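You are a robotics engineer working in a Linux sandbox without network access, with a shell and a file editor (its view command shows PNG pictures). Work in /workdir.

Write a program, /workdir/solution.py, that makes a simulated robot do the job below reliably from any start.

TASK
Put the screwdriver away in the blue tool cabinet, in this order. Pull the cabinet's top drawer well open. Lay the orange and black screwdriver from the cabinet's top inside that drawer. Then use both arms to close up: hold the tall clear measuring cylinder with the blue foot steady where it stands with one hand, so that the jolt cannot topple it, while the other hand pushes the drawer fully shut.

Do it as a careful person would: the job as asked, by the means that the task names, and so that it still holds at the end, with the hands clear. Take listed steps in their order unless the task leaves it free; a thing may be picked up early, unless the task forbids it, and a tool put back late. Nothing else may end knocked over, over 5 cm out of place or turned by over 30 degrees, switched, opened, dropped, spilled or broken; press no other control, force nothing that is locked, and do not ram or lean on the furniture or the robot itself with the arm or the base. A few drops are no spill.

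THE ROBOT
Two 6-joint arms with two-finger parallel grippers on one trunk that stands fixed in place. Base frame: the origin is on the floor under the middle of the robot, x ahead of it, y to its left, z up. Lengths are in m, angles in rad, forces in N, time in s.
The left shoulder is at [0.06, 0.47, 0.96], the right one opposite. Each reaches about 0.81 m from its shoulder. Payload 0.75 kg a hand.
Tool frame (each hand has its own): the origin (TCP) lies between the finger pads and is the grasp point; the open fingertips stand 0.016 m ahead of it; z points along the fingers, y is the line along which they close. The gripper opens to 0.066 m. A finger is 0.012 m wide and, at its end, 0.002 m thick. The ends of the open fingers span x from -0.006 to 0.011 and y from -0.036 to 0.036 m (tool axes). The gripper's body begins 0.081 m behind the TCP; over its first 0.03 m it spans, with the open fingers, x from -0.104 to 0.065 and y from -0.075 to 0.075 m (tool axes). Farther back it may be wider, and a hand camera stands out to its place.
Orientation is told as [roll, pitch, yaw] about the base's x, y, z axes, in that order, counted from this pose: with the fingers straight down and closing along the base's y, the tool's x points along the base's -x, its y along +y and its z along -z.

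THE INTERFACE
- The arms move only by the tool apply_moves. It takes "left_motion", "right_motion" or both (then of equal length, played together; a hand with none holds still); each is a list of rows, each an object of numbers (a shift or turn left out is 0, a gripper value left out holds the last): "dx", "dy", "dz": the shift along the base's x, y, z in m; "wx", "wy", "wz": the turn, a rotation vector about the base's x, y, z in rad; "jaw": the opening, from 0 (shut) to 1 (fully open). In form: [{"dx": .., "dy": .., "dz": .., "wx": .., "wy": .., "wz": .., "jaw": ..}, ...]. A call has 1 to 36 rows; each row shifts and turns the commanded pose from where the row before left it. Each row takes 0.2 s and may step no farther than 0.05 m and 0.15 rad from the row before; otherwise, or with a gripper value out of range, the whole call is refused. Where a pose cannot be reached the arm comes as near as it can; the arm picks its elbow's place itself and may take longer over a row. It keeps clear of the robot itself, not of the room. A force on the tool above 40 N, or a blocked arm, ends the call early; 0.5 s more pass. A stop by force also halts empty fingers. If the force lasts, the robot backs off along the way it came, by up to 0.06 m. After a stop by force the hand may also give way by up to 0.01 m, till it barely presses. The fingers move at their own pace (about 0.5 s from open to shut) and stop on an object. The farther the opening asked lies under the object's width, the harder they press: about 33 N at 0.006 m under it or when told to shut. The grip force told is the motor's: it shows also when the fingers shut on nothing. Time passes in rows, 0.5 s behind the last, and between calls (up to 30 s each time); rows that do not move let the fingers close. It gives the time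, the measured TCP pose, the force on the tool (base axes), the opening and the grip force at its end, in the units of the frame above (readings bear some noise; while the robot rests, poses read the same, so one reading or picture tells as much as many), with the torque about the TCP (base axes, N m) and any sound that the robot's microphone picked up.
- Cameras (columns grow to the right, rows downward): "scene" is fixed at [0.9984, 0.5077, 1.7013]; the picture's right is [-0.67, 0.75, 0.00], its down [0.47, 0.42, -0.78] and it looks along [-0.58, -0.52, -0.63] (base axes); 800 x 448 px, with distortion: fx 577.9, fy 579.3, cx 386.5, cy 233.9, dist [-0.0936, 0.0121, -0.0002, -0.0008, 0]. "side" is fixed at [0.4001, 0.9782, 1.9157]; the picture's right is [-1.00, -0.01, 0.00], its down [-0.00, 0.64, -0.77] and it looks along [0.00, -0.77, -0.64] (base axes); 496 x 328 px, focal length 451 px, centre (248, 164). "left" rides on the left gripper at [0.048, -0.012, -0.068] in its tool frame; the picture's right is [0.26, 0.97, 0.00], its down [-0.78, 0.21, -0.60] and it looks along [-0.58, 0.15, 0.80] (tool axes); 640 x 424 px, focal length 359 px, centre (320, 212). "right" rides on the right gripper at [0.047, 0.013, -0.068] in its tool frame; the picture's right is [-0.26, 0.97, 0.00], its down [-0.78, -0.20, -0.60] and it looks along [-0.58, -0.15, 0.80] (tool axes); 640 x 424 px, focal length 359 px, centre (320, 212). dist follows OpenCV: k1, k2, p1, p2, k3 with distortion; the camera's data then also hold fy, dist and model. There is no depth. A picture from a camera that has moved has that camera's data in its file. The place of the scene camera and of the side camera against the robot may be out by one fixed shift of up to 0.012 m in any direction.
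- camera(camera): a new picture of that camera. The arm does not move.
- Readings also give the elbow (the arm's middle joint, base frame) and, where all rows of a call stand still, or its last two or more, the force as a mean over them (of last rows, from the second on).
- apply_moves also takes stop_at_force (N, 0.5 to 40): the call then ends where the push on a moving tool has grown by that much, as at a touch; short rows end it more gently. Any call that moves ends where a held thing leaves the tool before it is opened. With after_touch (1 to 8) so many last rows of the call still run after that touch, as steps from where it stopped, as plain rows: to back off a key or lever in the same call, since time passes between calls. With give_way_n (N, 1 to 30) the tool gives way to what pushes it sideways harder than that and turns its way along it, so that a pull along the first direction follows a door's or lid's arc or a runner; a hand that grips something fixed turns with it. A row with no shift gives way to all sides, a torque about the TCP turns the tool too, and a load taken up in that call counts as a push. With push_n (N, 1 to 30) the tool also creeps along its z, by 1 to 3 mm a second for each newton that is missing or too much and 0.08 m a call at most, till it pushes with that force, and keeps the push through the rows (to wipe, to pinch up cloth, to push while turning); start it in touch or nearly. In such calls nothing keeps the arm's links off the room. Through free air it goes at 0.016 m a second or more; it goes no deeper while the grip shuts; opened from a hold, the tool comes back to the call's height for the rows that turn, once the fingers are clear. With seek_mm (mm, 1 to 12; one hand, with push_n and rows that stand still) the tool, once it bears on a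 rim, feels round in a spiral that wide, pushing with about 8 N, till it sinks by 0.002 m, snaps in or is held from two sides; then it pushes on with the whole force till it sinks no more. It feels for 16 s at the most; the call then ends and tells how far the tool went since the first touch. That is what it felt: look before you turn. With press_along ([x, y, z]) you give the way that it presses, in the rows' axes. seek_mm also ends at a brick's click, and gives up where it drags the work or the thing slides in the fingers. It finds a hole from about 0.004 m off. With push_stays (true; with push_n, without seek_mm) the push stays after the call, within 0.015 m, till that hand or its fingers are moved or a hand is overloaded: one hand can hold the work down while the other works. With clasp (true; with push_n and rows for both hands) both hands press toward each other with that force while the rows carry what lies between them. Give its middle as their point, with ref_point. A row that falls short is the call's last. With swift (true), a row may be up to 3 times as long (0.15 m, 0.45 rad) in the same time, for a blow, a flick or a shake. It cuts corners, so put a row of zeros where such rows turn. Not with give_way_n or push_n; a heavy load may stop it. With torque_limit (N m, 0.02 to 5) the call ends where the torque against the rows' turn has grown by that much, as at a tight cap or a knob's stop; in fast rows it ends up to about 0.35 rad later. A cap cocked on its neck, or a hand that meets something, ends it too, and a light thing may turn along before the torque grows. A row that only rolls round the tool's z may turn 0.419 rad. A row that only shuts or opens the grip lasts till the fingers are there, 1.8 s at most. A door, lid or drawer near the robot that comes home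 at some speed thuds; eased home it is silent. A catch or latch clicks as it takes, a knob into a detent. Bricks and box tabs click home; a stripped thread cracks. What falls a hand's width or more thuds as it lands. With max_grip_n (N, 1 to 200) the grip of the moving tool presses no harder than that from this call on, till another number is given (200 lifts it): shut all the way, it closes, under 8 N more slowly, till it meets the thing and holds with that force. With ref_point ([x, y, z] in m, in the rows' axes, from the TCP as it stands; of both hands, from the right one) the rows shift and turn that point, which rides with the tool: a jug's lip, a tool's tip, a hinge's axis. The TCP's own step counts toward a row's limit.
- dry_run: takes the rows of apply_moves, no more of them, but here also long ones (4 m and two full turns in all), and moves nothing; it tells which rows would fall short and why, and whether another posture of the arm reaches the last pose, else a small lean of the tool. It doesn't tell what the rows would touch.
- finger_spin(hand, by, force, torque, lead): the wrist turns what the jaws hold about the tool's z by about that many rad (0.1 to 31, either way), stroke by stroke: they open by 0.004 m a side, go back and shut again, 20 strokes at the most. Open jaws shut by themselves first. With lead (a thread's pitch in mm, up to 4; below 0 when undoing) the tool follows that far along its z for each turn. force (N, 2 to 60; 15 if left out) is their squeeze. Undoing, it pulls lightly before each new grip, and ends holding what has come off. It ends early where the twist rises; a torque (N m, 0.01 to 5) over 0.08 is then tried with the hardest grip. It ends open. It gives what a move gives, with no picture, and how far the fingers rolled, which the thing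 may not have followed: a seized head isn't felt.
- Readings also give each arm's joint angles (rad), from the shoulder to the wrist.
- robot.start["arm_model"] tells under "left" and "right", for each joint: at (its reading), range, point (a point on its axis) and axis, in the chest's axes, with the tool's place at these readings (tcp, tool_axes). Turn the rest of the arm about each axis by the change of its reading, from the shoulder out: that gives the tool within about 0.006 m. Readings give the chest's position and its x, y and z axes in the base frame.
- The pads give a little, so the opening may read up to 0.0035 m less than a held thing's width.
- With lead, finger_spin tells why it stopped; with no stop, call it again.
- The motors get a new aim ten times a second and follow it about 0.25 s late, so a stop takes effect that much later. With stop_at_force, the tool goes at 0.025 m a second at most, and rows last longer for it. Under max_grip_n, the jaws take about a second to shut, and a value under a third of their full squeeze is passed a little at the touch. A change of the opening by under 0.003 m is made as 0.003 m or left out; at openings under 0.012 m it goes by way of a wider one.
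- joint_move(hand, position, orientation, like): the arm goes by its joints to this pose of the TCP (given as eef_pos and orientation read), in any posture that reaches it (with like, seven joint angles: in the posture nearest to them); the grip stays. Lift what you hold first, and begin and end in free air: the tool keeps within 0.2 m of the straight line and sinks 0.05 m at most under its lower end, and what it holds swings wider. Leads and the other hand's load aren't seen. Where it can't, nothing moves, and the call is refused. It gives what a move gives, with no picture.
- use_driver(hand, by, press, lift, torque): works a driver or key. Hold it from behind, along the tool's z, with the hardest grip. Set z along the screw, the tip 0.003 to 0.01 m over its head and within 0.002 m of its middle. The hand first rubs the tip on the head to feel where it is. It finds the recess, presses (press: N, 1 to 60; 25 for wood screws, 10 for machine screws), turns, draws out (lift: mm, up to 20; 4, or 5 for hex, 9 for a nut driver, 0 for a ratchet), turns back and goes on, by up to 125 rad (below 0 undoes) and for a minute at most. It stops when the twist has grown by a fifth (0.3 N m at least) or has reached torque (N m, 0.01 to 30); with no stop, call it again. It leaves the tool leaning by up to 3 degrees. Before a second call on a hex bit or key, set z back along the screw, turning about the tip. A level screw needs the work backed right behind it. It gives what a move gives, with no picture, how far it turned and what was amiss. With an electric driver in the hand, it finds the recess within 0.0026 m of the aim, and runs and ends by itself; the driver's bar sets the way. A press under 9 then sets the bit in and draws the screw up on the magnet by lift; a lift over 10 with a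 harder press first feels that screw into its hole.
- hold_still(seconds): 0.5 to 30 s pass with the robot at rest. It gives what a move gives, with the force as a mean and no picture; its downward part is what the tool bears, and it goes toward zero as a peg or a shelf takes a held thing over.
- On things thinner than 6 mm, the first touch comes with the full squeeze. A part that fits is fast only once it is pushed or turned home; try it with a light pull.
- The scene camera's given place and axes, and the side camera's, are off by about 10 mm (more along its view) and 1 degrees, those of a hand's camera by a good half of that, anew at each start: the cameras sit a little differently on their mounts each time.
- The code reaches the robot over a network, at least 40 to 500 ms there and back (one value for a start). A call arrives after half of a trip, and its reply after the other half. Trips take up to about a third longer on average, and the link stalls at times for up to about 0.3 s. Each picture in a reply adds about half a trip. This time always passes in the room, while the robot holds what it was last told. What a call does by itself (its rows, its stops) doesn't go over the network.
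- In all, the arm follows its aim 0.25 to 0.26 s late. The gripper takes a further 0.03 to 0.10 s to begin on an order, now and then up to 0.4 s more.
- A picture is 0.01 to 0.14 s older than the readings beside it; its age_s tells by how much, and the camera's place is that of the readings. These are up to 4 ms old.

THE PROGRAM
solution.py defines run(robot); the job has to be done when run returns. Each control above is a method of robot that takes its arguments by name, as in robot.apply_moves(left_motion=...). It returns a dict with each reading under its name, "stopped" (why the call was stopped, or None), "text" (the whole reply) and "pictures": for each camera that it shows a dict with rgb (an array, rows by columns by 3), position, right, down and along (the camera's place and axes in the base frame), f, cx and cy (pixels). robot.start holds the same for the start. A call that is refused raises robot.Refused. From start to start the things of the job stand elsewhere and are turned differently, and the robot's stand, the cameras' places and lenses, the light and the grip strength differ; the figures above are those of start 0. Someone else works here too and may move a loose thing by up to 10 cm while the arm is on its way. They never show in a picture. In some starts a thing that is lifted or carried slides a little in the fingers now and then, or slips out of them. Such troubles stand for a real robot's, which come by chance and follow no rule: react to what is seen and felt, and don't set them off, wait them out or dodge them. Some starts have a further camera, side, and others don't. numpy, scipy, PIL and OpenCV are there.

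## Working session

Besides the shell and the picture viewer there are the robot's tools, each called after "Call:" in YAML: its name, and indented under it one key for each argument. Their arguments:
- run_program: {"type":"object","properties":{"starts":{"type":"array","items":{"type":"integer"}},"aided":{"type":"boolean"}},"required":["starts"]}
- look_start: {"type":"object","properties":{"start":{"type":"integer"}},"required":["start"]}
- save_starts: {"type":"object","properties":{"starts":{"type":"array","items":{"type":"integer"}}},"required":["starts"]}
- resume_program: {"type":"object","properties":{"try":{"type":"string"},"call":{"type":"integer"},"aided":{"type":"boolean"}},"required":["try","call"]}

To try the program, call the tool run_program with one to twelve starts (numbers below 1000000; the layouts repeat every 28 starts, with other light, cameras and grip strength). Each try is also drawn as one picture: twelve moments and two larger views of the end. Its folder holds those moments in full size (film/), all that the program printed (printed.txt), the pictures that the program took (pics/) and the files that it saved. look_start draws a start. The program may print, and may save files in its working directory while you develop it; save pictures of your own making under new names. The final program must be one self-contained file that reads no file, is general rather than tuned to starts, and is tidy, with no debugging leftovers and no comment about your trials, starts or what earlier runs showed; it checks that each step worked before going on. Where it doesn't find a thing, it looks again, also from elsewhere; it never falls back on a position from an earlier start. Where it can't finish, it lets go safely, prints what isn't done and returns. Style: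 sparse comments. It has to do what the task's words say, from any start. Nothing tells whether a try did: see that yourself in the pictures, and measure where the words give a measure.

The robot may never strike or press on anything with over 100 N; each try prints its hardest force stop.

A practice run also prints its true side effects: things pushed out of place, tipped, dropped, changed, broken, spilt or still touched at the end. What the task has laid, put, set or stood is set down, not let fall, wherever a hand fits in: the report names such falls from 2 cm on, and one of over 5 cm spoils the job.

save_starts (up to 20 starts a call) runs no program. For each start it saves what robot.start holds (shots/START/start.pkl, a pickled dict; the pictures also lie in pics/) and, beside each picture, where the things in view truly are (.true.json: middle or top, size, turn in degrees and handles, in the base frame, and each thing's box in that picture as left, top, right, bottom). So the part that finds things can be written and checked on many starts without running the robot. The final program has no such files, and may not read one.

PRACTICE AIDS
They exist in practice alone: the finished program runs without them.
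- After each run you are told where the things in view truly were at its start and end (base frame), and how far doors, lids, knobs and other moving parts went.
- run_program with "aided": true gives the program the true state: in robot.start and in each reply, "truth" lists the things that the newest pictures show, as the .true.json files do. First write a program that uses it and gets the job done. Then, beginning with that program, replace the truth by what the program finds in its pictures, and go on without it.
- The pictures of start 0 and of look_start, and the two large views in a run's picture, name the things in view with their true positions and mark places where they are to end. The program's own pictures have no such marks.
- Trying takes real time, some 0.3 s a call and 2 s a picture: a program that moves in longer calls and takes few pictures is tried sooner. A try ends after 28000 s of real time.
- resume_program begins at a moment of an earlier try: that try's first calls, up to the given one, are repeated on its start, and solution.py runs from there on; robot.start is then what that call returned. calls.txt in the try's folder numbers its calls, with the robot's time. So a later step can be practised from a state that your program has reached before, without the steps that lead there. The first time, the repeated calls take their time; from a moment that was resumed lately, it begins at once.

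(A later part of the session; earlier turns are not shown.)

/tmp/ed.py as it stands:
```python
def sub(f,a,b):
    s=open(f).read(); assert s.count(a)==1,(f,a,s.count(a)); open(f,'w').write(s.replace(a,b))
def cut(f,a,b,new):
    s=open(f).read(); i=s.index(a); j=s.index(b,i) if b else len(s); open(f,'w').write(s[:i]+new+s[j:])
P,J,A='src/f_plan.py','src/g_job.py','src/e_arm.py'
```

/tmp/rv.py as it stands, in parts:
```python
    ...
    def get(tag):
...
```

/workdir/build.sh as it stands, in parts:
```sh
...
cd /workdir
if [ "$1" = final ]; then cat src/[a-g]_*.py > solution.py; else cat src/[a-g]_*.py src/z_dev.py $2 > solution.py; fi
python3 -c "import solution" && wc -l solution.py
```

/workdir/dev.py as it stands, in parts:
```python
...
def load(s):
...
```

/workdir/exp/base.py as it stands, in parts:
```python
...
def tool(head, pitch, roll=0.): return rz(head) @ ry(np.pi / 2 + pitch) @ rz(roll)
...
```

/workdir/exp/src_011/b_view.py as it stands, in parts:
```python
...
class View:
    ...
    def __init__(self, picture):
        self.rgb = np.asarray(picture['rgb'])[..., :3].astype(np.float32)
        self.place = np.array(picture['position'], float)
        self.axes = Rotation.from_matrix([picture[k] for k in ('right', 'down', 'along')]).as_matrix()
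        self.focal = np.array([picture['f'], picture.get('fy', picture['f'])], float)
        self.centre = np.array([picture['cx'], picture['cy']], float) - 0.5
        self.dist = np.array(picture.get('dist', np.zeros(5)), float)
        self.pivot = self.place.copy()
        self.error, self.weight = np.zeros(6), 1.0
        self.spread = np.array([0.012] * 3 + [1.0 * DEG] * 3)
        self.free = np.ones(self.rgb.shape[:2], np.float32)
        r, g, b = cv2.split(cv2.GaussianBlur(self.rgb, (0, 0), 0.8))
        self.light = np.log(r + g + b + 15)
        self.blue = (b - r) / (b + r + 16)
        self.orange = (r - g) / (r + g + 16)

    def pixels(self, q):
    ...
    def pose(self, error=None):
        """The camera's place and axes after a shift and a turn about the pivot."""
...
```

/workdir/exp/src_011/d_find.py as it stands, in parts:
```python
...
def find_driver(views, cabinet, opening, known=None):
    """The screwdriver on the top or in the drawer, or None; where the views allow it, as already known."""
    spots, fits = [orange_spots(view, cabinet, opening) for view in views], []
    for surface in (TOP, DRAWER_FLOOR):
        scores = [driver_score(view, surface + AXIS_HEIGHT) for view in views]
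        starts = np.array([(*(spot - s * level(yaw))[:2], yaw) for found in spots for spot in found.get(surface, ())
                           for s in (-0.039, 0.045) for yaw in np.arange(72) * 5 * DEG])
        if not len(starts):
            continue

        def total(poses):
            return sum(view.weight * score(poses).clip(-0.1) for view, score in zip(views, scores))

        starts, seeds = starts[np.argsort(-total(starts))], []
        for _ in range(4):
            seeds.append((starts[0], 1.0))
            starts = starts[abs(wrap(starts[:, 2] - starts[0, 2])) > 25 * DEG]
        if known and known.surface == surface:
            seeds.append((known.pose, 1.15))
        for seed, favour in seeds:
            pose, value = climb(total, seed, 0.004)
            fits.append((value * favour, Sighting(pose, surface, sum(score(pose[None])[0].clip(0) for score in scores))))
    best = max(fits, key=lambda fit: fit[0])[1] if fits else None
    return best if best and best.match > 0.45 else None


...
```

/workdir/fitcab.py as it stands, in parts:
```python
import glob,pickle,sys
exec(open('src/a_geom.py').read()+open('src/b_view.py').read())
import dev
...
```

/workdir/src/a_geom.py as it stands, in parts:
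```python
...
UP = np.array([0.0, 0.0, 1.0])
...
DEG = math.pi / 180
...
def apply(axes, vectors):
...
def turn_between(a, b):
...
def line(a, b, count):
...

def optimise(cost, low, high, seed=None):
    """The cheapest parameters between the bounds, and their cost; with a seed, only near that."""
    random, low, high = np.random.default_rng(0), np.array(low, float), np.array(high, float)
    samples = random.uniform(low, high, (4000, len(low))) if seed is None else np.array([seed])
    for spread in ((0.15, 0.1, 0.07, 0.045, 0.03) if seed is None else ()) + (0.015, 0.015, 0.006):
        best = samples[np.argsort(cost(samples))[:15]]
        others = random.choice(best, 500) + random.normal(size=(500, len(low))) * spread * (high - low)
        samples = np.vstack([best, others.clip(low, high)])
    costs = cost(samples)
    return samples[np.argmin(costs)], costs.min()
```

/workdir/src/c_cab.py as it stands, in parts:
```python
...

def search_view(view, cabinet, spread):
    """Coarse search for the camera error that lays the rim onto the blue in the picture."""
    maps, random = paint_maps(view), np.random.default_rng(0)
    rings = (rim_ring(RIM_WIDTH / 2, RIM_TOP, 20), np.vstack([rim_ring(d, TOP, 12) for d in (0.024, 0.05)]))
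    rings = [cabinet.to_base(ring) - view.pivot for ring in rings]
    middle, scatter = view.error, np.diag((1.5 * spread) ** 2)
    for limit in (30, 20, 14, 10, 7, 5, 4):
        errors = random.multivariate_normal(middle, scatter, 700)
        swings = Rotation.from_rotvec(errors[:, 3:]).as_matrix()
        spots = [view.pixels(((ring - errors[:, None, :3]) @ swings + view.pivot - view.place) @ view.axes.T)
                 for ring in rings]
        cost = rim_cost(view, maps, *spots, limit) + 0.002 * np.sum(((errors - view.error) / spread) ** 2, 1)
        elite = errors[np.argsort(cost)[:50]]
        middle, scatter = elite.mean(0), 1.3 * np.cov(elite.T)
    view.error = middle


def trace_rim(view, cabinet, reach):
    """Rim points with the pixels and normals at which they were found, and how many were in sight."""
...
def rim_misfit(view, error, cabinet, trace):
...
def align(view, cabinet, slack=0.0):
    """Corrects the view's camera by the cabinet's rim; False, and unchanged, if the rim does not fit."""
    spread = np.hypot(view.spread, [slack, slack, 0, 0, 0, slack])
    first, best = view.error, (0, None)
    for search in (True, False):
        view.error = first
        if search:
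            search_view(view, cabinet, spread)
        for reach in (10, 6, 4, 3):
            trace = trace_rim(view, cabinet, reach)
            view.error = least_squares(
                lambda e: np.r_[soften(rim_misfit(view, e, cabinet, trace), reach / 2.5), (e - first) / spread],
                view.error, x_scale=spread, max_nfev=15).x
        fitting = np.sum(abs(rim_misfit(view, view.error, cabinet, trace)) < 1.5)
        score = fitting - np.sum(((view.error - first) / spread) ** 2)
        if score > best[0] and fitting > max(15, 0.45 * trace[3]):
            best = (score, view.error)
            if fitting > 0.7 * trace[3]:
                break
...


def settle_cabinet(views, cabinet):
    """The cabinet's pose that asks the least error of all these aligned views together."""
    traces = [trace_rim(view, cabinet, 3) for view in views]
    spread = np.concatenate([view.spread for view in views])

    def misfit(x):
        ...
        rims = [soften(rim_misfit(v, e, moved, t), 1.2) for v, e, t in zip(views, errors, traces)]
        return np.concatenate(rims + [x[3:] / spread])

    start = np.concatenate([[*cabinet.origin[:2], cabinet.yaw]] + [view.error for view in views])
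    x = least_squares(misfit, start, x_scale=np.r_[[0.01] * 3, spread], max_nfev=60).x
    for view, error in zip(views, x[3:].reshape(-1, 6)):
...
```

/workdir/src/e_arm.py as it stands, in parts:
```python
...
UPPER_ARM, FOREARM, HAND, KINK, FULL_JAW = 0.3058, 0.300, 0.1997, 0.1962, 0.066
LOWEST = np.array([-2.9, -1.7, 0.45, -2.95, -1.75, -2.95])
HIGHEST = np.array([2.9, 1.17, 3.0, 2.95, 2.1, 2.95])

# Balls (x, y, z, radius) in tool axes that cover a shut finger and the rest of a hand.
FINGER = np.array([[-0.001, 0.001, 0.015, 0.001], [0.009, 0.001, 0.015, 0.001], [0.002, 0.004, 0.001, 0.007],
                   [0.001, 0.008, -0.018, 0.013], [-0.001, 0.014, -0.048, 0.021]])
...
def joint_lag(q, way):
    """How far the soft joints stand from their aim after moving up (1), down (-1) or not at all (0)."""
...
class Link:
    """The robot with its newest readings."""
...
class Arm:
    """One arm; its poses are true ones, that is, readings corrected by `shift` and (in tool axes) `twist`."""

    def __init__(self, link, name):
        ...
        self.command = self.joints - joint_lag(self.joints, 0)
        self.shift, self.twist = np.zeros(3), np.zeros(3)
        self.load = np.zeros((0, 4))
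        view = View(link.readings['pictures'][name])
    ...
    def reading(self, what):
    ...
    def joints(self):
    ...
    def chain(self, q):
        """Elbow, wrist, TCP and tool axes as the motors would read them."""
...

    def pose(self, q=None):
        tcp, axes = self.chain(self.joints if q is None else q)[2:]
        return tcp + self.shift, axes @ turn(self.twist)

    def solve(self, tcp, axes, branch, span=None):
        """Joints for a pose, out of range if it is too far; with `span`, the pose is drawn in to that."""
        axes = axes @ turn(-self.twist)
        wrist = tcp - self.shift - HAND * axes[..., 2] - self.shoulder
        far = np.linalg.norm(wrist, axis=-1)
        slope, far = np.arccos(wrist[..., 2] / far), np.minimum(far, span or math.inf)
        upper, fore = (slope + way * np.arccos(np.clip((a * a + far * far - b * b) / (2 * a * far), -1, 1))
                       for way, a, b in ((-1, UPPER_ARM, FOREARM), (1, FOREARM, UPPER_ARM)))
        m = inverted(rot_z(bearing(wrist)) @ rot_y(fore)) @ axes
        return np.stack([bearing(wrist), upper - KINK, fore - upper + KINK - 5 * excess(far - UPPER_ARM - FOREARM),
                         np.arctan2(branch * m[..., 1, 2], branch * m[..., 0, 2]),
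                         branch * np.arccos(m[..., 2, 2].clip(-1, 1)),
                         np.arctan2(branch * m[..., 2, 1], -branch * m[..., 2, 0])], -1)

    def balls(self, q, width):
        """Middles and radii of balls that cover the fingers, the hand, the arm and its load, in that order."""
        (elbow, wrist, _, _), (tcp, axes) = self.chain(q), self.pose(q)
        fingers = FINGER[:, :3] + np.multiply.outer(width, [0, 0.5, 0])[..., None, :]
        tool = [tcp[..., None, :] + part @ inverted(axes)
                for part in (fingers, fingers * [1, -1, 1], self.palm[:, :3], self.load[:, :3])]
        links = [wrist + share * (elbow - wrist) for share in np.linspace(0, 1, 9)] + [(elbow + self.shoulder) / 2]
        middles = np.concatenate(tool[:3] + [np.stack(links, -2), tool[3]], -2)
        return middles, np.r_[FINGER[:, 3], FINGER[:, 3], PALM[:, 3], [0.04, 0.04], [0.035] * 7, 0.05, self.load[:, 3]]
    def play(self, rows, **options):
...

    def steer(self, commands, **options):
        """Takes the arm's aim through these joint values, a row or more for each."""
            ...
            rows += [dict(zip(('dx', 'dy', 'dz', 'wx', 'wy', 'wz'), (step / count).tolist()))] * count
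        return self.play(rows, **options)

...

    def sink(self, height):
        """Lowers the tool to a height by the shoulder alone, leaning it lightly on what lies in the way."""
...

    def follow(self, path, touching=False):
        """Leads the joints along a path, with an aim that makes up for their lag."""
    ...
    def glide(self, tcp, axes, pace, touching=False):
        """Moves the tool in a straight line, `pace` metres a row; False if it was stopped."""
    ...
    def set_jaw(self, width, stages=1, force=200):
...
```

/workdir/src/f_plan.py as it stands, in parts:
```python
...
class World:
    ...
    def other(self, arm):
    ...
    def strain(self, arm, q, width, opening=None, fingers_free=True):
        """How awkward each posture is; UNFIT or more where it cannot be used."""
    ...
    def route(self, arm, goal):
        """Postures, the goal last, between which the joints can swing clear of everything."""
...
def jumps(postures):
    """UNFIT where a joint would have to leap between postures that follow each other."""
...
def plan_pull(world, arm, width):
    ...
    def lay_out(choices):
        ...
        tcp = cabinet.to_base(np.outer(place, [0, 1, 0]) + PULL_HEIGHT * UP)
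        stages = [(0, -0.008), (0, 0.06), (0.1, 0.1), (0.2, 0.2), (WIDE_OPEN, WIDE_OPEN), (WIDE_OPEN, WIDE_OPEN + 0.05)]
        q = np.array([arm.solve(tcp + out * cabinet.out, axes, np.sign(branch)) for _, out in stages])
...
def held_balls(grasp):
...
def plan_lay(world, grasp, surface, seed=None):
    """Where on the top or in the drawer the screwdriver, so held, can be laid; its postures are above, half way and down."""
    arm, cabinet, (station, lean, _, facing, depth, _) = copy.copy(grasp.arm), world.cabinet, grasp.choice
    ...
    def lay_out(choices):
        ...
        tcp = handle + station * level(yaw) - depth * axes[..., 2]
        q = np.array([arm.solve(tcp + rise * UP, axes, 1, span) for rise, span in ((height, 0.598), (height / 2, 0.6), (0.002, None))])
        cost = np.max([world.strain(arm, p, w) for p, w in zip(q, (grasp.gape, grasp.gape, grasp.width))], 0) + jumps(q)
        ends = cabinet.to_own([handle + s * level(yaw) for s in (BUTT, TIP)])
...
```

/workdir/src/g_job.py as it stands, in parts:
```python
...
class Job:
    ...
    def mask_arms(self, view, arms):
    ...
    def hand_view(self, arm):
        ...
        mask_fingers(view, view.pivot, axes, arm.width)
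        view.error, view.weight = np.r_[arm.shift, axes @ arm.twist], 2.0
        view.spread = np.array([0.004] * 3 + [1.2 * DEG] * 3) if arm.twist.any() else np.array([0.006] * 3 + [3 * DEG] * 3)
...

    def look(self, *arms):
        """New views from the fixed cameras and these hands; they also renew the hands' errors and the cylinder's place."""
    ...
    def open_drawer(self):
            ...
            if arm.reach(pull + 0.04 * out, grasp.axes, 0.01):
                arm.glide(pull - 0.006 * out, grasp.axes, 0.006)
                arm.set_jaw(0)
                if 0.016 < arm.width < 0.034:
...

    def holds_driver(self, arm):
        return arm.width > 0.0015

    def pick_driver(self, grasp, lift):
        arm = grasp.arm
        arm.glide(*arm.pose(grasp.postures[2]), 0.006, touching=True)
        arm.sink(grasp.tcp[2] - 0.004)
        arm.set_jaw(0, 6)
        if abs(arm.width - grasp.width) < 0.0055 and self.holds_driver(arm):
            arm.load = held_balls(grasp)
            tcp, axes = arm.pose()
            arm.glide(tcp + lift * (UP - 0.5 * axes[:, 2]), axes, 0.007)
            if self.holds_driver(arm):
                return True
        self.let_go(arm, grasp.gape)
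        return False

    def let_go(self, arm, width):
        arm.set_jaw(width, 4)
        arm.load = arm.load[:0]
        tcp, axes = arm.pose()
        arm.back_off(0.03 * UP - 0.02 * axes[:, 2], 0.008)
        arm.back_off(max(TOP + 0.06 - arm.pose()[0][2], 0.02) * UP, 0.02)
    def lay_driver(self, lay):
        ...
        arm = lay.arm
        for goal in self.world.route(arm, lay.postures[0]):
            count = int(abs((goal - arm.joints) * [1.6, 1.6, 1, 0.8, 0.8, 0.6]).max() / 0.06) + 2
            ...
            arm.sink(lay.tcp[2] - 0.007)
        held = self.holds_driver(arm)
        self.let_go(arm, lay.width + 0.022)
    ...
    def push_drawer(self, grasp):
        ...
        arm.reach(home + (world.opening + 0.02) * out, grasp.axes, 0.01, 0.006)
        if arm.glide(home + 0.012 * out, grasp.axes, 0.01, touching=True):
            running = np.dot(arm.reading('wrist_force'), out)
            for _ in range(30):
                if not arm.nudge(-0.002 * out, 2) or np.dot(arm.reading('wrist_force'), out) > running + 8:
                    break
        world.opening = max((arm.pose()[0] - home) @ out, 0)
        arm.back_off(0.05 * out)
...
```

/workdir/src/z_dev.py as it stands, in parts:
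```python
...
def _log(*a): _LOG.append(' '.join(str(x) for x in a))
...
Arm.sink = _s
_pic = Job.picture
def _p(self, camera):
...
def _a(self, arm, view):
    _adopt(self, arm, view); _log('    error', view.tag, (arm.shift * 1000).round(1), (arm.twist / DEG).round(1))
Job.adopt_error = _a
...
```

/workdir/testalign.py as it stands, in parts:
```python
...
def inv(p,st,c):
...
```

```bash
cd /workdir && python3 - <<'EOF'
import pickle
for run,n in (('runs/012_start136',42),('runs/012_start127',43)):
    rec,c=pickle.load(open(run+'/rec.pkl','rb'))
    for r in rec:
        if r[0]=='call' and n-1<=r[1]<=n:
            print(r[1],r[2],[{k:round(v,4) for k,v in row.items()} for row in r[3].get('right_motion',[])][:4]); print(r[4]['text'][:900]); print()
EOF
tail -5 runs/012_start136/printed.txt; ls runs/012_start136; sed -n 38,46p runs/012_start136/calls.txt | cut -c1-200
```

```text
41 apply_moves [{'dx': -0.0012, 'dy': -0.0011, 'dz': 0.0237, 'wx': 0.0181, 'wy': -0.0225, 'wz': -0.001}, {'dx': -0.0012, 'dy': -0.0011, 'dz': 0.0237, 'wx': 0.0181, 'wy': -0.0225, 'wz': -0.001}, {'dx': -0.0013, 'dy': -0.0012, 'dz': 0.006, 'wx': 0.0001, 'wy': 0.0002, 'wz': -0.0011}, {'dx': -0.0013, 'dy': -0.0012, 'dz': 0.006, 'wx': -0.0121, 'wy': -0.008, 'wz': 0.0154}]
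time: 62.6
left_eef_pos: [0.3368, 0.2327, 1.285]
left_orientation: [0.026, -0.611, -0.756]
left_wrist_force: [-2.5, 1.6, -3.2]
left_wrist_torque: [-0.08, -0.16, 0.09]
left_width: 0.066
left_grip_force: 0.0
left_joint angles: [0.707, -0.155, 0.0, 1.07, 0.003, 1.618, -0.042]
left_elbow: [0.0689, 0.462, 1.2661]
right_eef_pos: [0.5916, -0.0583, 1.0258]
right_orientation: [0.019, -0.653, 0.564]
right_wrist_force: [-1.2, -1.6, -11.3]
right_wrist_torque: [0.13, -0.25, 0.04]
right_width: 0.0051
right_grip_force: 33.1
right_joint angles: [0.674, 0.801, 0.0, 0.572, -0.052, 1.117, 0.108]
right_elbow: [0.2611, -0.3101, 1.126]
right joints allow a turn about the tool's z of: [2.967, -3.142]
chest position: [0.0, -0.0, 0.9599]
chest axes: [[1.0, 0.0, 0.0], [0.0, 1.0, 0.0], [0.0, 0.0, 1.0]]

42 apply_moves [{'dx': -0.0109, 'dy': 0.0099, 'dz': 0.0026, 'wx': 0.0034, 'wy': -0.007, 'wz': -0.0383}, {'dx': -0.0113, 'dy': 0.0096, 'dz': 0.0112, 'wx': 0.0171, 'wy': -0.0145, 'wz': -0.0273}, {'dx': -0.0116, 'dy': 0.0092, 'dz': 0.0114, 'wx': 0.0198, 'wy': -0.0153, 'wz': -0.0267}]
time: 64.3
left_eef_pos: [0.337, 0.2328, 1.285]
left_orientation: [0.026, -0.611, -0.756]
left_wrist_force: [1.8, 1.7, -0.6]
left_wrist_torque: [-0.06, 0.02, -0.09]
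left_width: 0.066
left_grip_force: 0.0
left_joint angles: [0.707, -0.155, 0.0, 1.07, 0.002, 1.618, -0.042]
left_elbow: [0.07, 0.4621, 1.266]
right_eef_pos: [0.5676, -0.0342, 1.0565]
right_orientation: [0.033, -0.708, 0.475]
right_wrist_force: [1.2, 2.1, 3.0]
right_wrist_torque: [-0.07, 0.01, -0.07]
right_width: 0.006
right_grip_force: 0.1
right_joint angles: [0.754, 0.766, 0.0, 0.559, -0.164, 1.127, 0.283]
right_elbow: [0.2431, -0.298, 1.1349]
right joints allow a turn about the tool's z of: [2.793, -3.316]
chest position: [0.0, -0.0, 0.9599]
chest axes: [[1.0, 0.0, 0.0], [0.0, 1.0, 0.0], [0.0, 0.0, 1.0]]
stops so far: 1, the hardest at 40 N
stopped in row 3 (right hand): the force on the tool passed its limit at 40 N (the re

42 apply_moves [{'dx': -0.0071, 'dy': 0.0177, 'dz': 0.011, 'wx': 0.0049, 'wy': -0.0448, 'wz': 0.0678}, {'dx': -0.0089, 'dy': 0.0161, 'dz': 0.0098, 'wx': -0.0015, 'wy': -0.0378, 'wz': 0.0639}]
time: 61.8
left_eef_pos: [0.3611, 0.2658, 1.29]
left_orientation: [-0.07, -0.651, -0.576]
left_wrist_force: [-0.5, -0.4, -1.8]
left_wrist_torque: [-0.07, -0.04, -0.04]
left_width: 0.0658
left_grip_force: 0.1
left_joint angles: [0.546, -0.178, 0.0, 1.094, 0.089, 1.578, -0.024]
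left_elbow: [0.065, 0.4672, 1.2659]
right_eef_pos: [0.5748, -0.0501, 1.0487]
right_orientation: [-0.065, -0.719, 0.501]
right_wrist_force: [1.1, 0.6, -7.1]
right_wrist_torque: [-0.4, 0.29, -0.11]
right_width: 0.0325
right_grip_force: 19.8
right_joint angles: [0.752, 0.726, 0.0, 0.665, -0.258, 1.075, 0.318]
right_elbow: [0.2381, -0.3029, 1.145]
right joints allow a turn about the tool's z of: [2.618, -3.316]
chest position: [0.0001, -0.0002, 0.9598]
chest axes: [[1.0, 0.0, 0.0], [0.0, 1.0, 0.0], [0.0, 0.0, 1.0]]
stops so far: 1, the hardest at 42 N

43 apply_moves [{'dx': -0.0178, 'dy': 0.0185, 'dz': -0.0051, 'wx': -0.0483, 'wy': -0.0165, 'wz': 0.1127}, {'dx': -0.0174, 'dy': 0.0188, 'dz': 0.0049, 'wx': -0.0297, 'wy': -0.0363, 'wz': 0.1115}, {'dx': -0.0181, 'dy': 0.018, 'dz': 0.0051, 'wx': -0.0279, 'wy': -0.0399, 'wz': 0.1097}]
time: 62.8
left_eef_pos: [0.361, 0.2658, 1.29]
left_orientation: [-0.07, -0.651, -0.576]
left_wrist_force: [-0.4, 0.4, -0.9]
left_wrist_torque: [-0.08, -0.07, -0.03]
left_width: 0.0658
left_grip_force: 0.0
left_joint angles: [0.546, -0.178, 0.0, 1.094, 0.089, 1.578, -0.023]
left_elbow: [0.065, 0.4672, 1.2659]
right_eef_pos: [0.5602, -0.032, 1.0539]
right_orientation: [-0.117, -0.731, 0.651]
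right_wrist_force: [-11.6, -13.0, -6.9]
right_wrist_torque: [0.31, -0.2, 0.14]
right_width: 0.0325
right_grip_force: 19.9
right_joint angles: [0.78, 0.705, 0.0, 0.691, -0.236, 1.042, 0.218]
right_elbow: [0.231, -0.3009, 1.1502]
right joints allow a turn about the tool's z of: [2.793, -3.142]
chest position: [0.0001, -0.0002, 0.9598]
chest axes: [[1.0, 0.0, -0.0001], [0.0, 1.0, 0.0], [0.0001, 0.0, 1.0]]
stops so far: 2, the hardest at 42 N
stopped in row 3 (right hand): the force on the tool passed its

Done: the screwdriver lies in the shut top drawer, and the cylinder stands.
calls.txt
film
film.png
log.txt
pics
printed.txt
rec.pkl
solution.py
38 56.2 s apply_moves
39 57.6 s apply_moves
40 60.2 s apply_moves
41 62.6 s apply_moves
42 64.3 s apply_moves
43 67.2 s apply_moves
44 68.4 s apply_moves
45 69.4 s apply_moves
46 72.4 s apply_moves
```

```bash
cd /workdir && cat > /tmp/t13.py <<'EOF'
exec(open('/tmp/rv.py').read()); import dev
import matplotlib
EOF
python3 /tmp/t13.py; cat > /tmp/t13.py <<'EOF'
exec(open('/tmp/rv.py').read()); import dev
np.set_printoptions(precision=2,suppress=True,linewidth=200)
class Rb: pass
r=Rb(); r.start=dev.load(0)[0]; link=Link(r)
def jac(arm,q):
    _,_,p,R=arm.chain(q); cols=[]
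    for e in np.eye(6):
        _,_,p2,R2=arm.chain(q+1e-6*e); cols.append(np.r_[p2-p,turn_between(R,R2)]/1e-6)
    return np.array(cols).T
rows=[]
for run in sorted(glob.glob('runs/01[012]_*')):
    rec,_=pickle.load(open(run+'/rec.pkl','rb')); prev=None
    for x in rec:
        if x[0]!='call': continue
        link.readings=x[4]; kw=x[3]; h=kw.get('hand') or ('left' if 'left_motion' in kw else 'right'); arm=link.arms[h=='right']
        q=arm.joints; w=np.r_[arm.reading('wrist_force'),arm.reading('wrist_torque')]
        if x[2]=='apply_moves' and not x[4]['stopped'] and 'max_grip_n' not in kw and arm.reading('grip_force')<2: rows.append(np.r_[q,jac(arm,q).T@w,w])
rows=np.array(rows); pickle.dump(rows,open('/tmp/tau.pkl','wb'))
for lo,hi in ((.4,.55),(.55,.7),(.7,.85),(.85,1),(1,1.3),(1.3,1.8),(1.8,2.4),(2.4,3)):
    m=(rows[:,2]>lo)&(rows[:,2]<=hi); t=rows[m,6:12]
    print(lo,hi,m.sum(),'p5',np.percentile(t,5,0),'p95',np.percentile(t,95,0),'maxF',np.linalg.norm(rows[m,12:15],axis=1).max().round(1))
m=rows[:,2]<.75
for x in rows[m][:40]: print(x[:6],x[6:12],np.linalg.norm(x[12:15]).round(1))
EOF
python3 /tmp/t13.py
```

```text
0.4 0.55 10 p5 [ -1.27 -13.94 -10.23  -0.29  -4.47  -0.04] p95 [2.11 3.42 5.82 0.16 5.48 0.08] maxF 33.3
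0.55 0.7 23 p5 [ -1.8  -12.28  -8.94  -0.63  -5.18  -0.06] p95 [2.75 4.32 7.41 0.25 6.31 0.05] maxF 37.7
0.7 0.85 42 p5 [-1.9  -3.91 -5.79 -0.42 -4.36 -0.08] p95 [1.88 3.83 7.55 0.35 5.99 0.04] maxF 37.4
0.85 1 35 p5 [-1.99 -5.48 -7.17 -0.44 -5.78 -0.09] p95 [2.44 4.66 7.02 0.5  5.39 0.06] maxF 33.6
1 1.3 29 p5 [-0.85 -3.43 -4.28 -0.4  -3.44 -0.09] p95 [0.65 5.01 5.21 0.47 3.79 0.05] maxF 27.5
1.3 1.8 85 p5 [-0.86 -3.5  -1.17 -0.24 -1.35 -0.06] p95 [1.06 5.19 4.37 0.36 0.86 0.12] maxF 40.1
1.8 2.4 101 p5 [-1.07 -2.94 -2.51 -0.5  -1.23 -0.11] p95 [0.96 4.68 3.08 0.97 1.98 0.13] maxF 30.0
2.4 3 39 p5 [-1.13 -2.66 -2.94 -1.27 -1.88 -0.05] p95 [1.4  4.82 1.69 1.08 2.9  0.08] maxF 18.0
[ 0.49  0.58  0.7   0.14  1.53 -0.28] [ 1.02  3.62  6.85 -0.06  5.62  0.01] 30.2
[ 0.51  0.84  0.65 -0.4   1.   -0.93] [-1.32  2.12  5.49  0.21  5.03 -0.01] 31.0
[ 0.51  0.83  0.69 -0.41  0.97 -0.91] [ 2.53 -4.43 -6.6  -0.12 -4.86  0.03] 29.0
[ 0.41  0.72  0.67 -0.1   0.87 -2.  ] [ 0.27  2.79  5.97  0.13  4.82 -0.03] 30.8
[ 0.34  0.96  0.49 -0.01  0.78 -2.1 ] [-0.01  2.72  5.1   0.13  4.51  0.11] 32.9
[ 0.34  0.93  0.57 -0.03  0.71 -2.08] [-0.28  1.26  1.34 -0.01  0.74  0.03] 6.1
[ 0.34  0.84  0.6  -0.02  0.78 -2.09] [ 0.87 -0.65 -5.01  0.06 -5.2  -0.06] 34.9
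[ 0.34  0.85  0.51 -0.01  0.85 -2.09] [-0.07  2.9   5.35 -0.07  4.77 -0.03] 32.3
[ 0.37  0.97  0.5  -0.13  0.75 -1.93] [ 0.14  1.1   3.9   0.01  4.03 -0.05] 29.9
[ 0.37  0.96  0.54 -0.14  0.7  -1.92] [  0.74 -13.5   -9.93  -0.29  -4.35  -0.01] 25.7
[ 0.38  0.86  0.6  -0.13  0.73 -1.93] [ 0.18 -0.24 -4.76 -0.14 -4.99 -0.05] 36.0
[ 0.38  0.88  0.49 -0.12  0.81 -1.94] [-1.2   1.46  4.31 -0.21  4.34 -0.04] 31.9
[ 0.35  0.97  0.49 -0.09  0.76 -1.98] [-0.18  1.24  4.13 -0.02  4.19 -0.03] 32.6
[ 0.35  0.96  0.53 -0.12  0.7  -1.96] [  1.98 -14.31 -10.48  -0.02  -4.57  -0.02] 27.2
[-0.47  0.69  0.73 -0.12  1.28  1.24] [-0.52  3.33  6.53  0.01  5.28 -0.05] 27.8
[-0.47  0.78  0.7  -0.19  1.21  1.25] [-0.88  4.03  7.42  0.14  6.3  -0.01] 30.6
[-0.47  0.77  0.73 -0.2   1.18  1.26] [ 1.9  -3.48 -8.05  0.1  -6.84  0.04] 37.4
[ 0.67  0.87  0.63 -0.41  0.95 -1.51] [-1.87  3.07  6.45  0.25  5.86  0.01] 33.9
[ 0.67  0.86  0.67 -0.44  0.91 -1.49] [  2.9  -12.72  -9.19  -0.7   -3.49  -0.03] 23.3
[ 0.58  0.81  0.68 -0.28  0.93 -1.37] [-1.35  3.26  6.85  0.16  5.62 -0.02] 34.2
[ 0.58  0.81  0.72 -0.31  0.89 -1.34] [  1.32 -10.34  -9.17  -0.51  -4.36  -0.03] 26.2
[-0.72  0.86  0.63  0.06  0.94  1.66] [-0.47  3.62  7.34 -0.12  6.13  0.05] 37.7
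[-0.71  0.85  0.67  0.05  0.88  1.66] [  0.1  -13.71 -11.52   0.11  -5.47  -0.02] 31.1
[0.63 0.8  0.72 0.06 0.95 1.31] [0.32 3.31 7.13 0.04 5.74 0.04] 33.6
[0.63 0.81 0.71 0.07 0.95 1.31] [-0.5  -4.    0.54  0.01  2.54  0.03] 19.5
[0.45 0.61 0.56 0.33 1.38 2.96] [ 2.49  4.34  7.06  0.03  6.47 -0.04] 34.0
[0.44 0.6  0.59 0.4  1.35 2.91] [ 2.58  3.77  6.77 -0.01  6.31  0.01] 33.4
[0.44 0.59 0.59 0.4  1.36 2.9 ] [ 2.76  3.58  6.63  0.02  6.28 -0.02] 33.2
[ 0.62  0.53  0.7   0.03  1.28 -0.07] [-0.18  4.15  7.52 -0.15  6.06 -0.05] 32.2
[0.52 0.81 0.72 0.33 1.   2.92] [ 1.07  3.22  6.92 -0.34  6.   -0.01] 31.4
[0.52 0.82 0.71 0.32 1.01 2.93] [1.23 0.12 3.11 0.02 3.28 0.01] 19.8
[0.52 0.78 0.62 0.3  1.14 2.97] [ 0.38  5.39  3.64 -0.33  1.17 -0.  ] 9.4
[0.52 0.83 0.47 0.29 1.23 3.  ] [2.21 3.85 6.21 0.18 6.06 0.02] 33.3
[0.51 0.8  0.73 0.33 1.   2.92] [ 1.39  3.39  6.99 -0.44  5.63 -0.07] 32.4
[0.51 0.81 0.72 0.33 1.01 2.92] [ 1.97  1.62  5.51 -0.18  4.95 -0.08] 30.2
[ 0.53  0.93  0.54 -0.18  0.85  2.09] [-1.33  1.77  4.72 -0.14  4.52 -0.02] 31.5
[ 0.54  0.93  0.54 -0.18  0.84  2.09] [  0.45 -11.88  -9.09  -0.28  -4.21   0.04] 24.8
[ 0.62  0.72  0.72 -0.37  1.2  -1.52] [-1.54  2.29  5.96  0.15  5.66 -0.03] 27.9
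[ 0.62  0.74  0.7  -0.38  1.19 -1.52] [-1.38  3.01  6.34  0.51  5.48  0.06] 30.2
[ 0.59  0.83  0.62 -0.36  1.17 -1.54] [-1.84  3.03  6.3   0.18  5.8  -0.03] 32.3Traceback (most recent call last):
  File "/tmp/t13.py", line 2, in <module>
    import matplotlib
ModuleNotFoundError: No module named 'matplotlib'
```

```bash
cd /workdir && cp -r src exp/src_012 && cat > /tmp/e1.py <<'EOF'
exec(open('/tmp/ed.py').read())
G,V,C,F='src/a_geom.py','src/b_view.py','src/c_cab.py','src/d_find.py'
sub(G,'''def optimise(''','''def slopes(function, x):
    return np.stack([function(x + step) - function(x) for step in 1e-5 * np.eye(len(x))], 1) / 1e-5


def whitener(doubt):
    """The matrix that turns errors of this covariance into standard deviations."""
    return np.linalg.inv(np.linalg.cholesky(doubt))


def optimise(''')
sub(V,'''        self.spread = np.array([0.012] * 3 + [1.0 * DEG] * 3)
''','''        self.doubt = np.diag([0.012] * 3 + [1.0 * DEG] * 3) ** 2
''')
sub(V,'''        self.orange = (r - g) / (r + g + 16)
''','''        self.orange = (r - g) / (r + g + 16) * np.interp(r, (190, 230), (1, 2.5)).astype(np.float32)  # glare pales it
''')
sub(C,'def search_view(view, cabinet, spread):','def search_view(view, cabinet, doubt):')
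sub(C,'middle, scatter = view.error, np.diag((1.5 * spread) ** 2)','middle, scatter, whiten = view.error, 2.25 * doubt, whitener(doubt)')
sub(C,'0.002 * np.sum(((errors - view.error) / spread) ** 2, 1)','0.002 * np.sum(apply(whiten, errors - view.error) ** 2, 1)')
sub(C,'''    spread = np.hypot(view.spread, [slack, slack, 0, 0, 0, slack])
    first, best = view.error, (0, None)''','''    doubt = view.doubt + np.diag([slack, slack, 0, 0, 0, slack]) ** 2
    first, whiten, best = view.error, whitener(doubt), (0, None)''')
sub(C,'search_view(view, cabinet, spread)','search_view(view, cabinet, doubt)')
sub(C,'''reach / 2.5), (e - first) / spread],
                view.error, x_scale=spread, max_nfev=15).x''','''reach / 2.5), whiten @ (e - first)],
                view.error, x_scale=0.01, max_nfev=15).x''')
sub(C,'np.sum(((view.error - first) / spread) ** 2)','np.sum((whiten @ (view.error - first)) ** 2)')
sub(C,'''    traces = [trace_rim(view, cabinet, 3) for view in views]
    spread = np.concatenate([view.spread for view in views])
''','''    traces = [trace_rim(view, cabinet, 3) for view in views]
    whiten = np.array([whitener(view.doubt) for view in views])
''')
sub(C,'rims + [x[3:] / spread]','rims + list(apply(whiten, errors))')
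sub(C,'x_scale=np.r_[[0.01] * 3, spread], max_nfev=60','x_scale=0.01, max_nfev=60')
sub(C,'''def settle_cabinet(''','''def rim_evidence(view, cabinet):
    """How firmly the rim fixes an aligned view's error, as an inverse covariance."""
    trace = trace_rim(view, cabinet, 3)
    fitting = abs(rim_misfit(view, view.error, cabinet, trace)) < 1.5
    effect = slopes(lambda e: rim_misfit(view, e, cabinet, trace), view.error)[fitting]
    return effect.T @ effect * 12 / max(len(effect), 40)


def settle_cabinet(''')
sub(F,'seeds.append((known.pose, 1.15))','seeds.append((known.pose, 1.35))')

sub(A,'''HIGHEST = np.array([2.9, 1.17, 3.0, 2.95, 2.1, 2.95])
''','''HIGHEST = np.array([2.9, 1.17, 3.0, 2.95, 2.1, 2.95])
OFFSET_SPREAD = np.r_[np.array([1.2, 0.8, 0.8, 3.0, 1.6, 2.2]) * DEG, [0.0025] * 3]
PLAY = np.diag([0.0018] * 3 + [0.4 * DEG] * 3) ** 2
''')
sub(A,'''readings corrected by `shift` and (in tool axes) `twist`."""''','''readings corrected by six joint offsets and a shift."""''')
sub(A,'''        self.shift, self.twist = np.zeros(3), np.zeros(3)
''','''        self.offsets, self.certainty = np.zeros(9), np.diag(OFFSET_SPREAD ** -2)
''')
cut(A,'    def pose(self, q=None):','        far = np.linalg.norm(wrist','''    def pose(self, q=None):
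        tcp, axes = self.chain((self.joints if q is None else q) + self.offsets[:6])[2:]
        return tcp + self.offsets[6:], axes

    def error(self, offsets):
        """The shift and turn from the hand's pose as read to the one that these offsets give."""
        (tcp, axes), (true_tcp, true_axes) = self.chain(self.joints)[2:], self.chain(self.joints + offsets[:6])[2:]
        return np.r_[true_tcp + offsets[6:] - tcp, turn_between(axes, true_axes)]

    def doubt(self):
        effect = slopes(self.error, self.offsets)
        return effect @ np.linalg.solve(self.certainty, effect.T) + PLAY

    def learn(self, error, evidence):
        """Renews the offsets by the hand's error as an aligned view of its camera has it."""
        effect, surprise = slopes(self.error, self.offsets), np.linalg.solve(self.doubt(), error - self.error(self.offsets))
        self.offsets = self.offsets + np.linalg.solve(self.certainty, effect.T @ surprise)
        self.certainty = self.certainty + effect.T @ np.linalg.solve(np.eye(6) + evidence @ PLAY, evidence) @ effect

    def solve(self, tcp, axes, branch, span=None):
        """Joints for a pose, out of range if it is too far; with `span`, the pose is drawn in to that."""
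        wrist = tcp - self.offsets[6:] - HAND * axes[..., 2] - self.shoulder
''')
sub(A,'''-branch * m[..., 2, 0])], -1)''','''-branch * m[..., 2, 0])], -1) - self.offsets[:6]''')
sub(A,'''(elbow, wrist, _, _), (tcp, axes) = self.chain(q), self.pose(q)''','''elbow, wrist, tcp, axes = self.chain(q + self.offsets[:6])''')
sub(A,'''        middles = np.concatenate(tool[:3] + [np.stack(links, -2), tool[3]], -2)''','''        middles = np.concatenate(tool[:3] + [np.stack(links, -2), tool[3]], -2) + self.offsets[6:]''')
cut(A,'    def sink(self, height):','    def follow(','''    def heave(self, rise):
        """Raises or lowers the tool by the shoulder alone; lowered, it leans lightly on what lies in the way."""
        command = self.joints - joint_lag(self.joints, np.array([0, -np.sign(rise), 0, 0, 0, 0]))
        command[1] -= rise / math.dist(self.pose()[0][:2], self.shoulder[:2])
        self.steer(line(self.command, command, 5 + int(abs(rise) / 0.01))[1:])

    def sink(self, height):
        self.heave(min(height - self.pose()[0][2], -0.001))

    def creep(self, direction, distance):
        """Goes on from a move in the same direction, in tiny steps, till something bears against the tool."""
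        tcp, axes = self.pose(self.command)
        running = np.dot(self.reading('wrist_force'), direction)
        for gone in np.arange(0, distance, 0.0007) + 0.0007:
            moved = self.steer([self.solve(tcp + gone * direction, axes, np.sign(self.command[4]))])
            if not moved or np.dot(self.reading('wrist_force'), direction) < running - 7:
                break

    def carry(self, goal):
        """Leads the joints gently to a posture. In a stretched arm, shoulder and elbow take turns if they
        oppose each other: their friction would add up to the force at which the robot stops."""
        start, commands = self.joints, []
        move = (goal - start) * (abs(goal - start) > 0.006)
        path = line(start, start + move, int(np.max(abs(move) * [16, 16, 10, 8, 8, 6])) + 2)
        lifting, lowering = (1, 2) if move[1] < 0 else (2, 1)
        for here, there in zip(path, path[1:]):
            if move[1] * move[2] < 0 and min(here[2], there[2]) < 1.3:
                corner = (here + there) / 2
                corner[lifting], corner[lowering] = there[lifting], here[lowering]
                legs = [line(here, corner, 3), line(corner, there, 3)]
            else:
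                legs = [line(here, there, 3)[1:]]
            commands += [q - joint_lag(q, np.sign(leg[-1] - leg[0])) for leg in legs for q in leg]
        self.steer(commands)

''')
sub(A,'''    def steer(self, commands, **options):''','''    def steer(self, commands):''')
sub(A,'''        return self.play(rows, **options)''','''        return self.play(rows)''')

sub(P,'(0, -0.008), (0, 0.06)','(0, -0.004), (0, 0.06)')
sub(P,'its postures are above, half way and down."""','its postures lead down to there."""')
sub(P,'''        q = np.array([arm.solve(tcp + rise * UP, axes, 1, span) for rise, span in ((height, 0.598), (height / 2, 0.6), (0.002, None))])
        cost = np.max([world.strain(arm, p, w) for p, w in zip(q, (grasp.gape, grasp.gape, grasp.width))], 0) + jumps(q)''',
'''        rises = ((height, 0.598), (height / 2 + 0.007, 0.6), (0.014, None), (0.002, None))
        q = np.array([arm.solve(tcp + rise * UP, axes, 1, span) for rise, span in rises])
        cost = np.max([world.strain(arm, p, w) for p, w in zip(q, (grasp.gape, grasp.gape, grasp.width, grasp.width))], 0) + jumps(q)''')

cut(J,'        view.error, view.weight = np.r_[arm.shift','    def look(','''        view.error, view.doubt, view.weight = arm.error(arm.offsets), arm.doubt(), 2.0
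        return self.mask_arms(view, [self.world.other(arm)])

    def adopt_error(self, arm, view):
        arm.learn(view.error, rim_evidence(view, self.world.cabinet))

''')
sub(J,'''                arm.glide(pull - 0.006 * out, grasp.axes, 0.006)
''','''                if arm.glide(pull + 0.006 * out, grasp.axes, 0.006):
                    arm.creep(-out, (arm.pose()[0] - pull) @ out + 0.003)
''')
cut(J,'    def holds_driver(','    def let_go(','''    def holds_driver(self, arm):
        return arm.width > 0.0015 and arm.reading('grip_force') > 5

    def pick_driver(self, grasp, lift):
        arm = grasp.arm
        if any(arm.glide(*arm.pose(grasp.postures[2]), 0.006, touching=True) for _ in range(2)):
            arm.sink(grasp.tcp[2] - 0.004)
            arm.set_jaw(0, 6)
            for _ in range(3):
                if arm.width > grasp.width + 0.003:  # a finger may have caught the rim
                    arm.set_jaw(arm.width + 0.006)
                    arm.heave(0.003)
                    arm.set_jaw(0, 2)
        if abs(arm.width - grasp.width) < 0.0055 and self.holds_driver(arm):
            arm.load = held_balls(grasp)
            arm.heave(lift)
            if self.holds_driver(arm):
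                return True
        self.let_go(arm, grasp.gape)
        return False

''')
cut(J,'        for goal in self.world.route(arm, lay.postures[0]):','        held = self.holds_driver(arm)','''        for goal in self.world.route(arm, lay.postures[0]) + list(lay.postures[1:3]):
            if self.holds_driver(arm):
                arm.carry(goal)
        if self.holds_driver(arm):
            arm.sink(lay.tcp[2] - 0.007)
''')
cut(J,'        if arm.glide(home + 0.012 * out','        world.opening = max((arm.pose()','''        if arm.glide(home + 0.012 * out, grasp.axes, 0.01, touching=True):
            arm.creep(-out, 0.035)
''')
Z='src/z_dev.py'
sub(Z,"(arm.shift * 1000).round(1), (arm.twist / DEG).round(1))","(view.error[:3] * 1000).round(1), (view.error[3:] / DEG).round(1), 'off', (arm.offsets[:6] / DEG).round(1), (arm.offsets[6:] * 1000).round(1), 'left', ((view.error - arm.error(arm.offsets)) * ([1000] * 3 + [1 / DEG] * 3)).round(1))")
sub(Z,'''_pic = Job.picture''','''_carry = Arm.carry
def _k(self, goal):
    _carry(self, goal); _log('        carry miss', ((self.pose()[0] - self.pose(goal)[0]) * 1000).round(1), 'dq', (self.joints - goal).round(3), 'q', self.joints.round(2))
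Arm.carry = _k
_pic = Job.picture''')
EOF
python3 /tmp/e1.py && ./build.sh && cat testplan.py testfixed.py testalign.py | head -80; grep -n "spread\|\.shift\|\.twist" src/*.py
```

```text
1492 solution.py
import pickle,sys,time,glob
exec(''.join(open(f).read() for f in sorted(glob.glob('src/[a-f]_*.py'))))
import dev
np.set_printoptions(precision=2,suppress=True,linewidth=220)
class R: pass
def setup(s):
    d,T=dev.load(s); h,a,u=dev.cab(T); r=R(); r.start=d; link=Link(r); arms=link.arms
    w=World(arms); w.cabinet=Cabinet(*h[:2],bearing(a))
    w.driver=Sighting(np.r_[T['sd']['handles'][0][:2],T['sd']['yaw']*DEG],TOP,1); w.cylinder=Sighting(np.r_[T['cy']['centre'][:2],0],TOP,1)
    for arm in arms: put(arm,plan_lookout(w,arm,w.cabinet.to_base([-.2,0,TOP])))
    return w,arms
def put(arm,q): arm.link.readings[arm.name+'_joint angles']=np.insert(q*arm.signs,2,0)
if __name__=='__main__':
  for s in (map(int,sys.argv[1:]) if sys.argv[1:] else range(28)):
    w,arms=setup(s); t0=time.time()
    p=plan_pull(w,arms[0],FULL_JAW); w.opening=WIDE_OPEN
    g=min((plan_pick(w,a) for a in arms),key=lambda g:g.cost); l=plan_lay(w,g); h=plan_hold(w,arms[1]); c=g.choice
    print(f'{s:2d} pull {p.cost:.1f} {p.choice[:3]} | {g.arm.name[0]} {g.cost:5.1f} s {c[0]:.3f} a {c[1]/DEG:3.0f} b {c[2]/DEG:3.0f} f {c[3]>0:d} d {c[4]*1000:4.1f} q3 {g.postures[:,2].min():.2f} gap {w.gaps(g.arm,g.postures,g.gape)[1].min():.3f} | lay {l.cost:.1f} {l.choice} | hold {h.cost:.1f} {h.choice[:3]} {time.time()-t0:.1f}')
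import pickle,sys,time
exec(''.join(open(f'src/{f}.py').read() for f in('a_geom','b_view','c_cab','d_find')))
import dev
from mont import mont
def ontop(cab):
    def f(p):
        q=cab.to_own(p); return (q[:,0]<FACE+.01)&(q[:,0]>BACK)&(abs(q[:,1])<HALF_WIDTH)
    return f
for s in range(40):
    d,T=dev.load(s); h,a,u=dev.cab(T); out=f'{s:2d}'; tc=Cabinet(*h[:2],bearing(a))
    for c in('scene','side'):
        v=View(d['pictures'][c]); t0=time.time(); cab,vs=locate_cabinet([v],guess_cabinets(v)); t1=time.time()
        if cab is None: out+=' | NONE'; continue
        e=(cab.origin[:2]-h[:2])*1000; ey=wrap(cab.yaw-bearing(a))/DEG
        out+=f' | {np.hypot(*e):3.0f} {ey:5.1f}'
        pose,sc=find_driver(vs,TOP,ontop(cab)); cy,s2=find_cylinder(vs,cab)
        out+=' sd none       ' if pose is None else f" sd {sc:.2f} {np.linalg.norm(cab.to_own(np.r_[pose[:2],0])[:2]-tc.to_own(T['sd']['handles'][0])[:2])*1000:3.0f} {wrap(pose[2]-cab.yaw+tc.yaw-T['sd']['yaw']*DEG)/DEG:4.0f}"
        out+=' cy none' if cy is None else f" cy {s2:.2f} {np.linalg.norm(cab.to_own(np.r_[cy[:2],0])[:2]-tc.to_own(T['cy']['centre'])[:2])*1000:3.0f}"
    print(out,round(t1-t0,1))
import glob,pickle,sys,time,copy
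exec(''.join(open(f'src/{f}.py').read() for f in('a_geom','b_view','c_cab')))
import dev
from mont import mont
DOWN=np.diag([-1.,1,-1])
def draw(v,cab):
    im=np.ascontiguousarray(v.rgb[...,::-1].astype(np.uint8)); im[v.free<.5]//=2
    for p in v.project(cab.to_base(cab.rim_edges(v.place)[0])): cv2.circle(im,tuple(int(round(k)) for k in p),1,(0,255,255),-1)
    return im
def inv(p,st,c):
    v=View(p); R=Rotation.from_euler('xyz',st[c+'_orientation']).as_matrix()@DOWN
    return R.T@(v.place-st[c+'_eef_pos']),v.axes@R
def handview(p,nom,true,w):
    v=View(p); R=v.axes.T@nom[1]; tcp=v.place-R@nom[0]
    v.place=tcp+R@true[0]; v.axes=true[1]@R.T; v.pivot=tcp; v.spread=np.array([.006]*3+[3*DEG]*3); mask_fingers(v,tcp,R,w); v.R=R
    return v
if __name__=='__main__':
  bad=[];out=[]
  for d in sorted(glob.glob('runs/006_*'))+sorted(glob.glob('runs/007_*')):
    L=pickle.load(open(d+'/log.pkl','rb')); st=L[0][1]; h,a,u=dev.cab(dev.things(st['truth'])); cab=Cabinet(h[0],h[1],bearing(a))
    nom={c:inv(st['pictures'][c],st,c) for c in('left','right')}; true={}
    for t,r in L:
        if 'left_eef_pos' in r: last=r
        if t=='fing':
            (c,p),=r['pictures'].items(); v=View(p); v.place,v.axes=nom[c]; v.pivot=v.place; ok=calibrate_mount(v,.066); true[c]=v.pose()
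            if not ok: print(d,c,'no mount')
    k=0
    for t,r in L:
        if 'left_eef_pos' in r: last=r
        if t=='pic':
            (c,p),=r['pictures'].items(); v=handview(p,nom[c],true[c],.066); t0=time.time(); ok=align(v,cab); k+=1
            tr=trace_rim(v,cab,3); n=np.sum(abs(rim_misfit(v,v.error,cab,tr))<1.5)
            hd=rot_z(bearing(v.pivot-[.06,.47 if c=='left' else -.47,0]))
            out.append((d,k,c,ok,n,tr[3],v.error[:3]@hd*1000,v.error[3:]@hd/DEG))
            if d[-3:] in('t26','t43','rt1') or d[5:8]=='007' : print(d[5:],k,c,ok,n,int(tr[3]),(v.error[:3]@hd*1000).round(1),(v.error[3:]@hd/DEG).round(1),round(time.time()-t0,2))
            if not ok: bad.append(draw(v,cab))
  E=np.array([np.r_[o[6],o[7]] for o in out if o[3]]); print(len(out),len(E),E.mean(0).round(1),E.std(0).round(1),abs(E).max(0).round(1))
  if bad: mont(bad[:12],'pics/z.png',4,480,318)
src/a_geom.py:102:    for spread in ((0.15, 0.1, 0.07, 0.045, 0.03) if seed is None else ()) + (0.015, 0.015, 0.006):
src/a_geom.py:104:        others = random.choice(best, 500) + random.normal(size=(500, len(low))) * spread * (high - low)
src/c_cab.py:35:    spread = np.array([0.008] * 3 + [0.2 * DEG] * 3)
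src/c_cab.py:40:        fit = least_squares(lambda e: np.r_[np.sum((view.project(points, e) - found) * normals, 1) * good, e / spread],
src/c_cab.py:41:                            error, loss='soft_l1', x_scale=spread)
src/f_plan.py:92:        for spread in (1.0, 0.5, 0.3, 0.15):
src/f_plan.py:93:            others = random.choice(vias, 150) + random.normal(size=(150, 2, 6)) * random.uniform(0, 0.5 * spread, (150, 1, 1))
```

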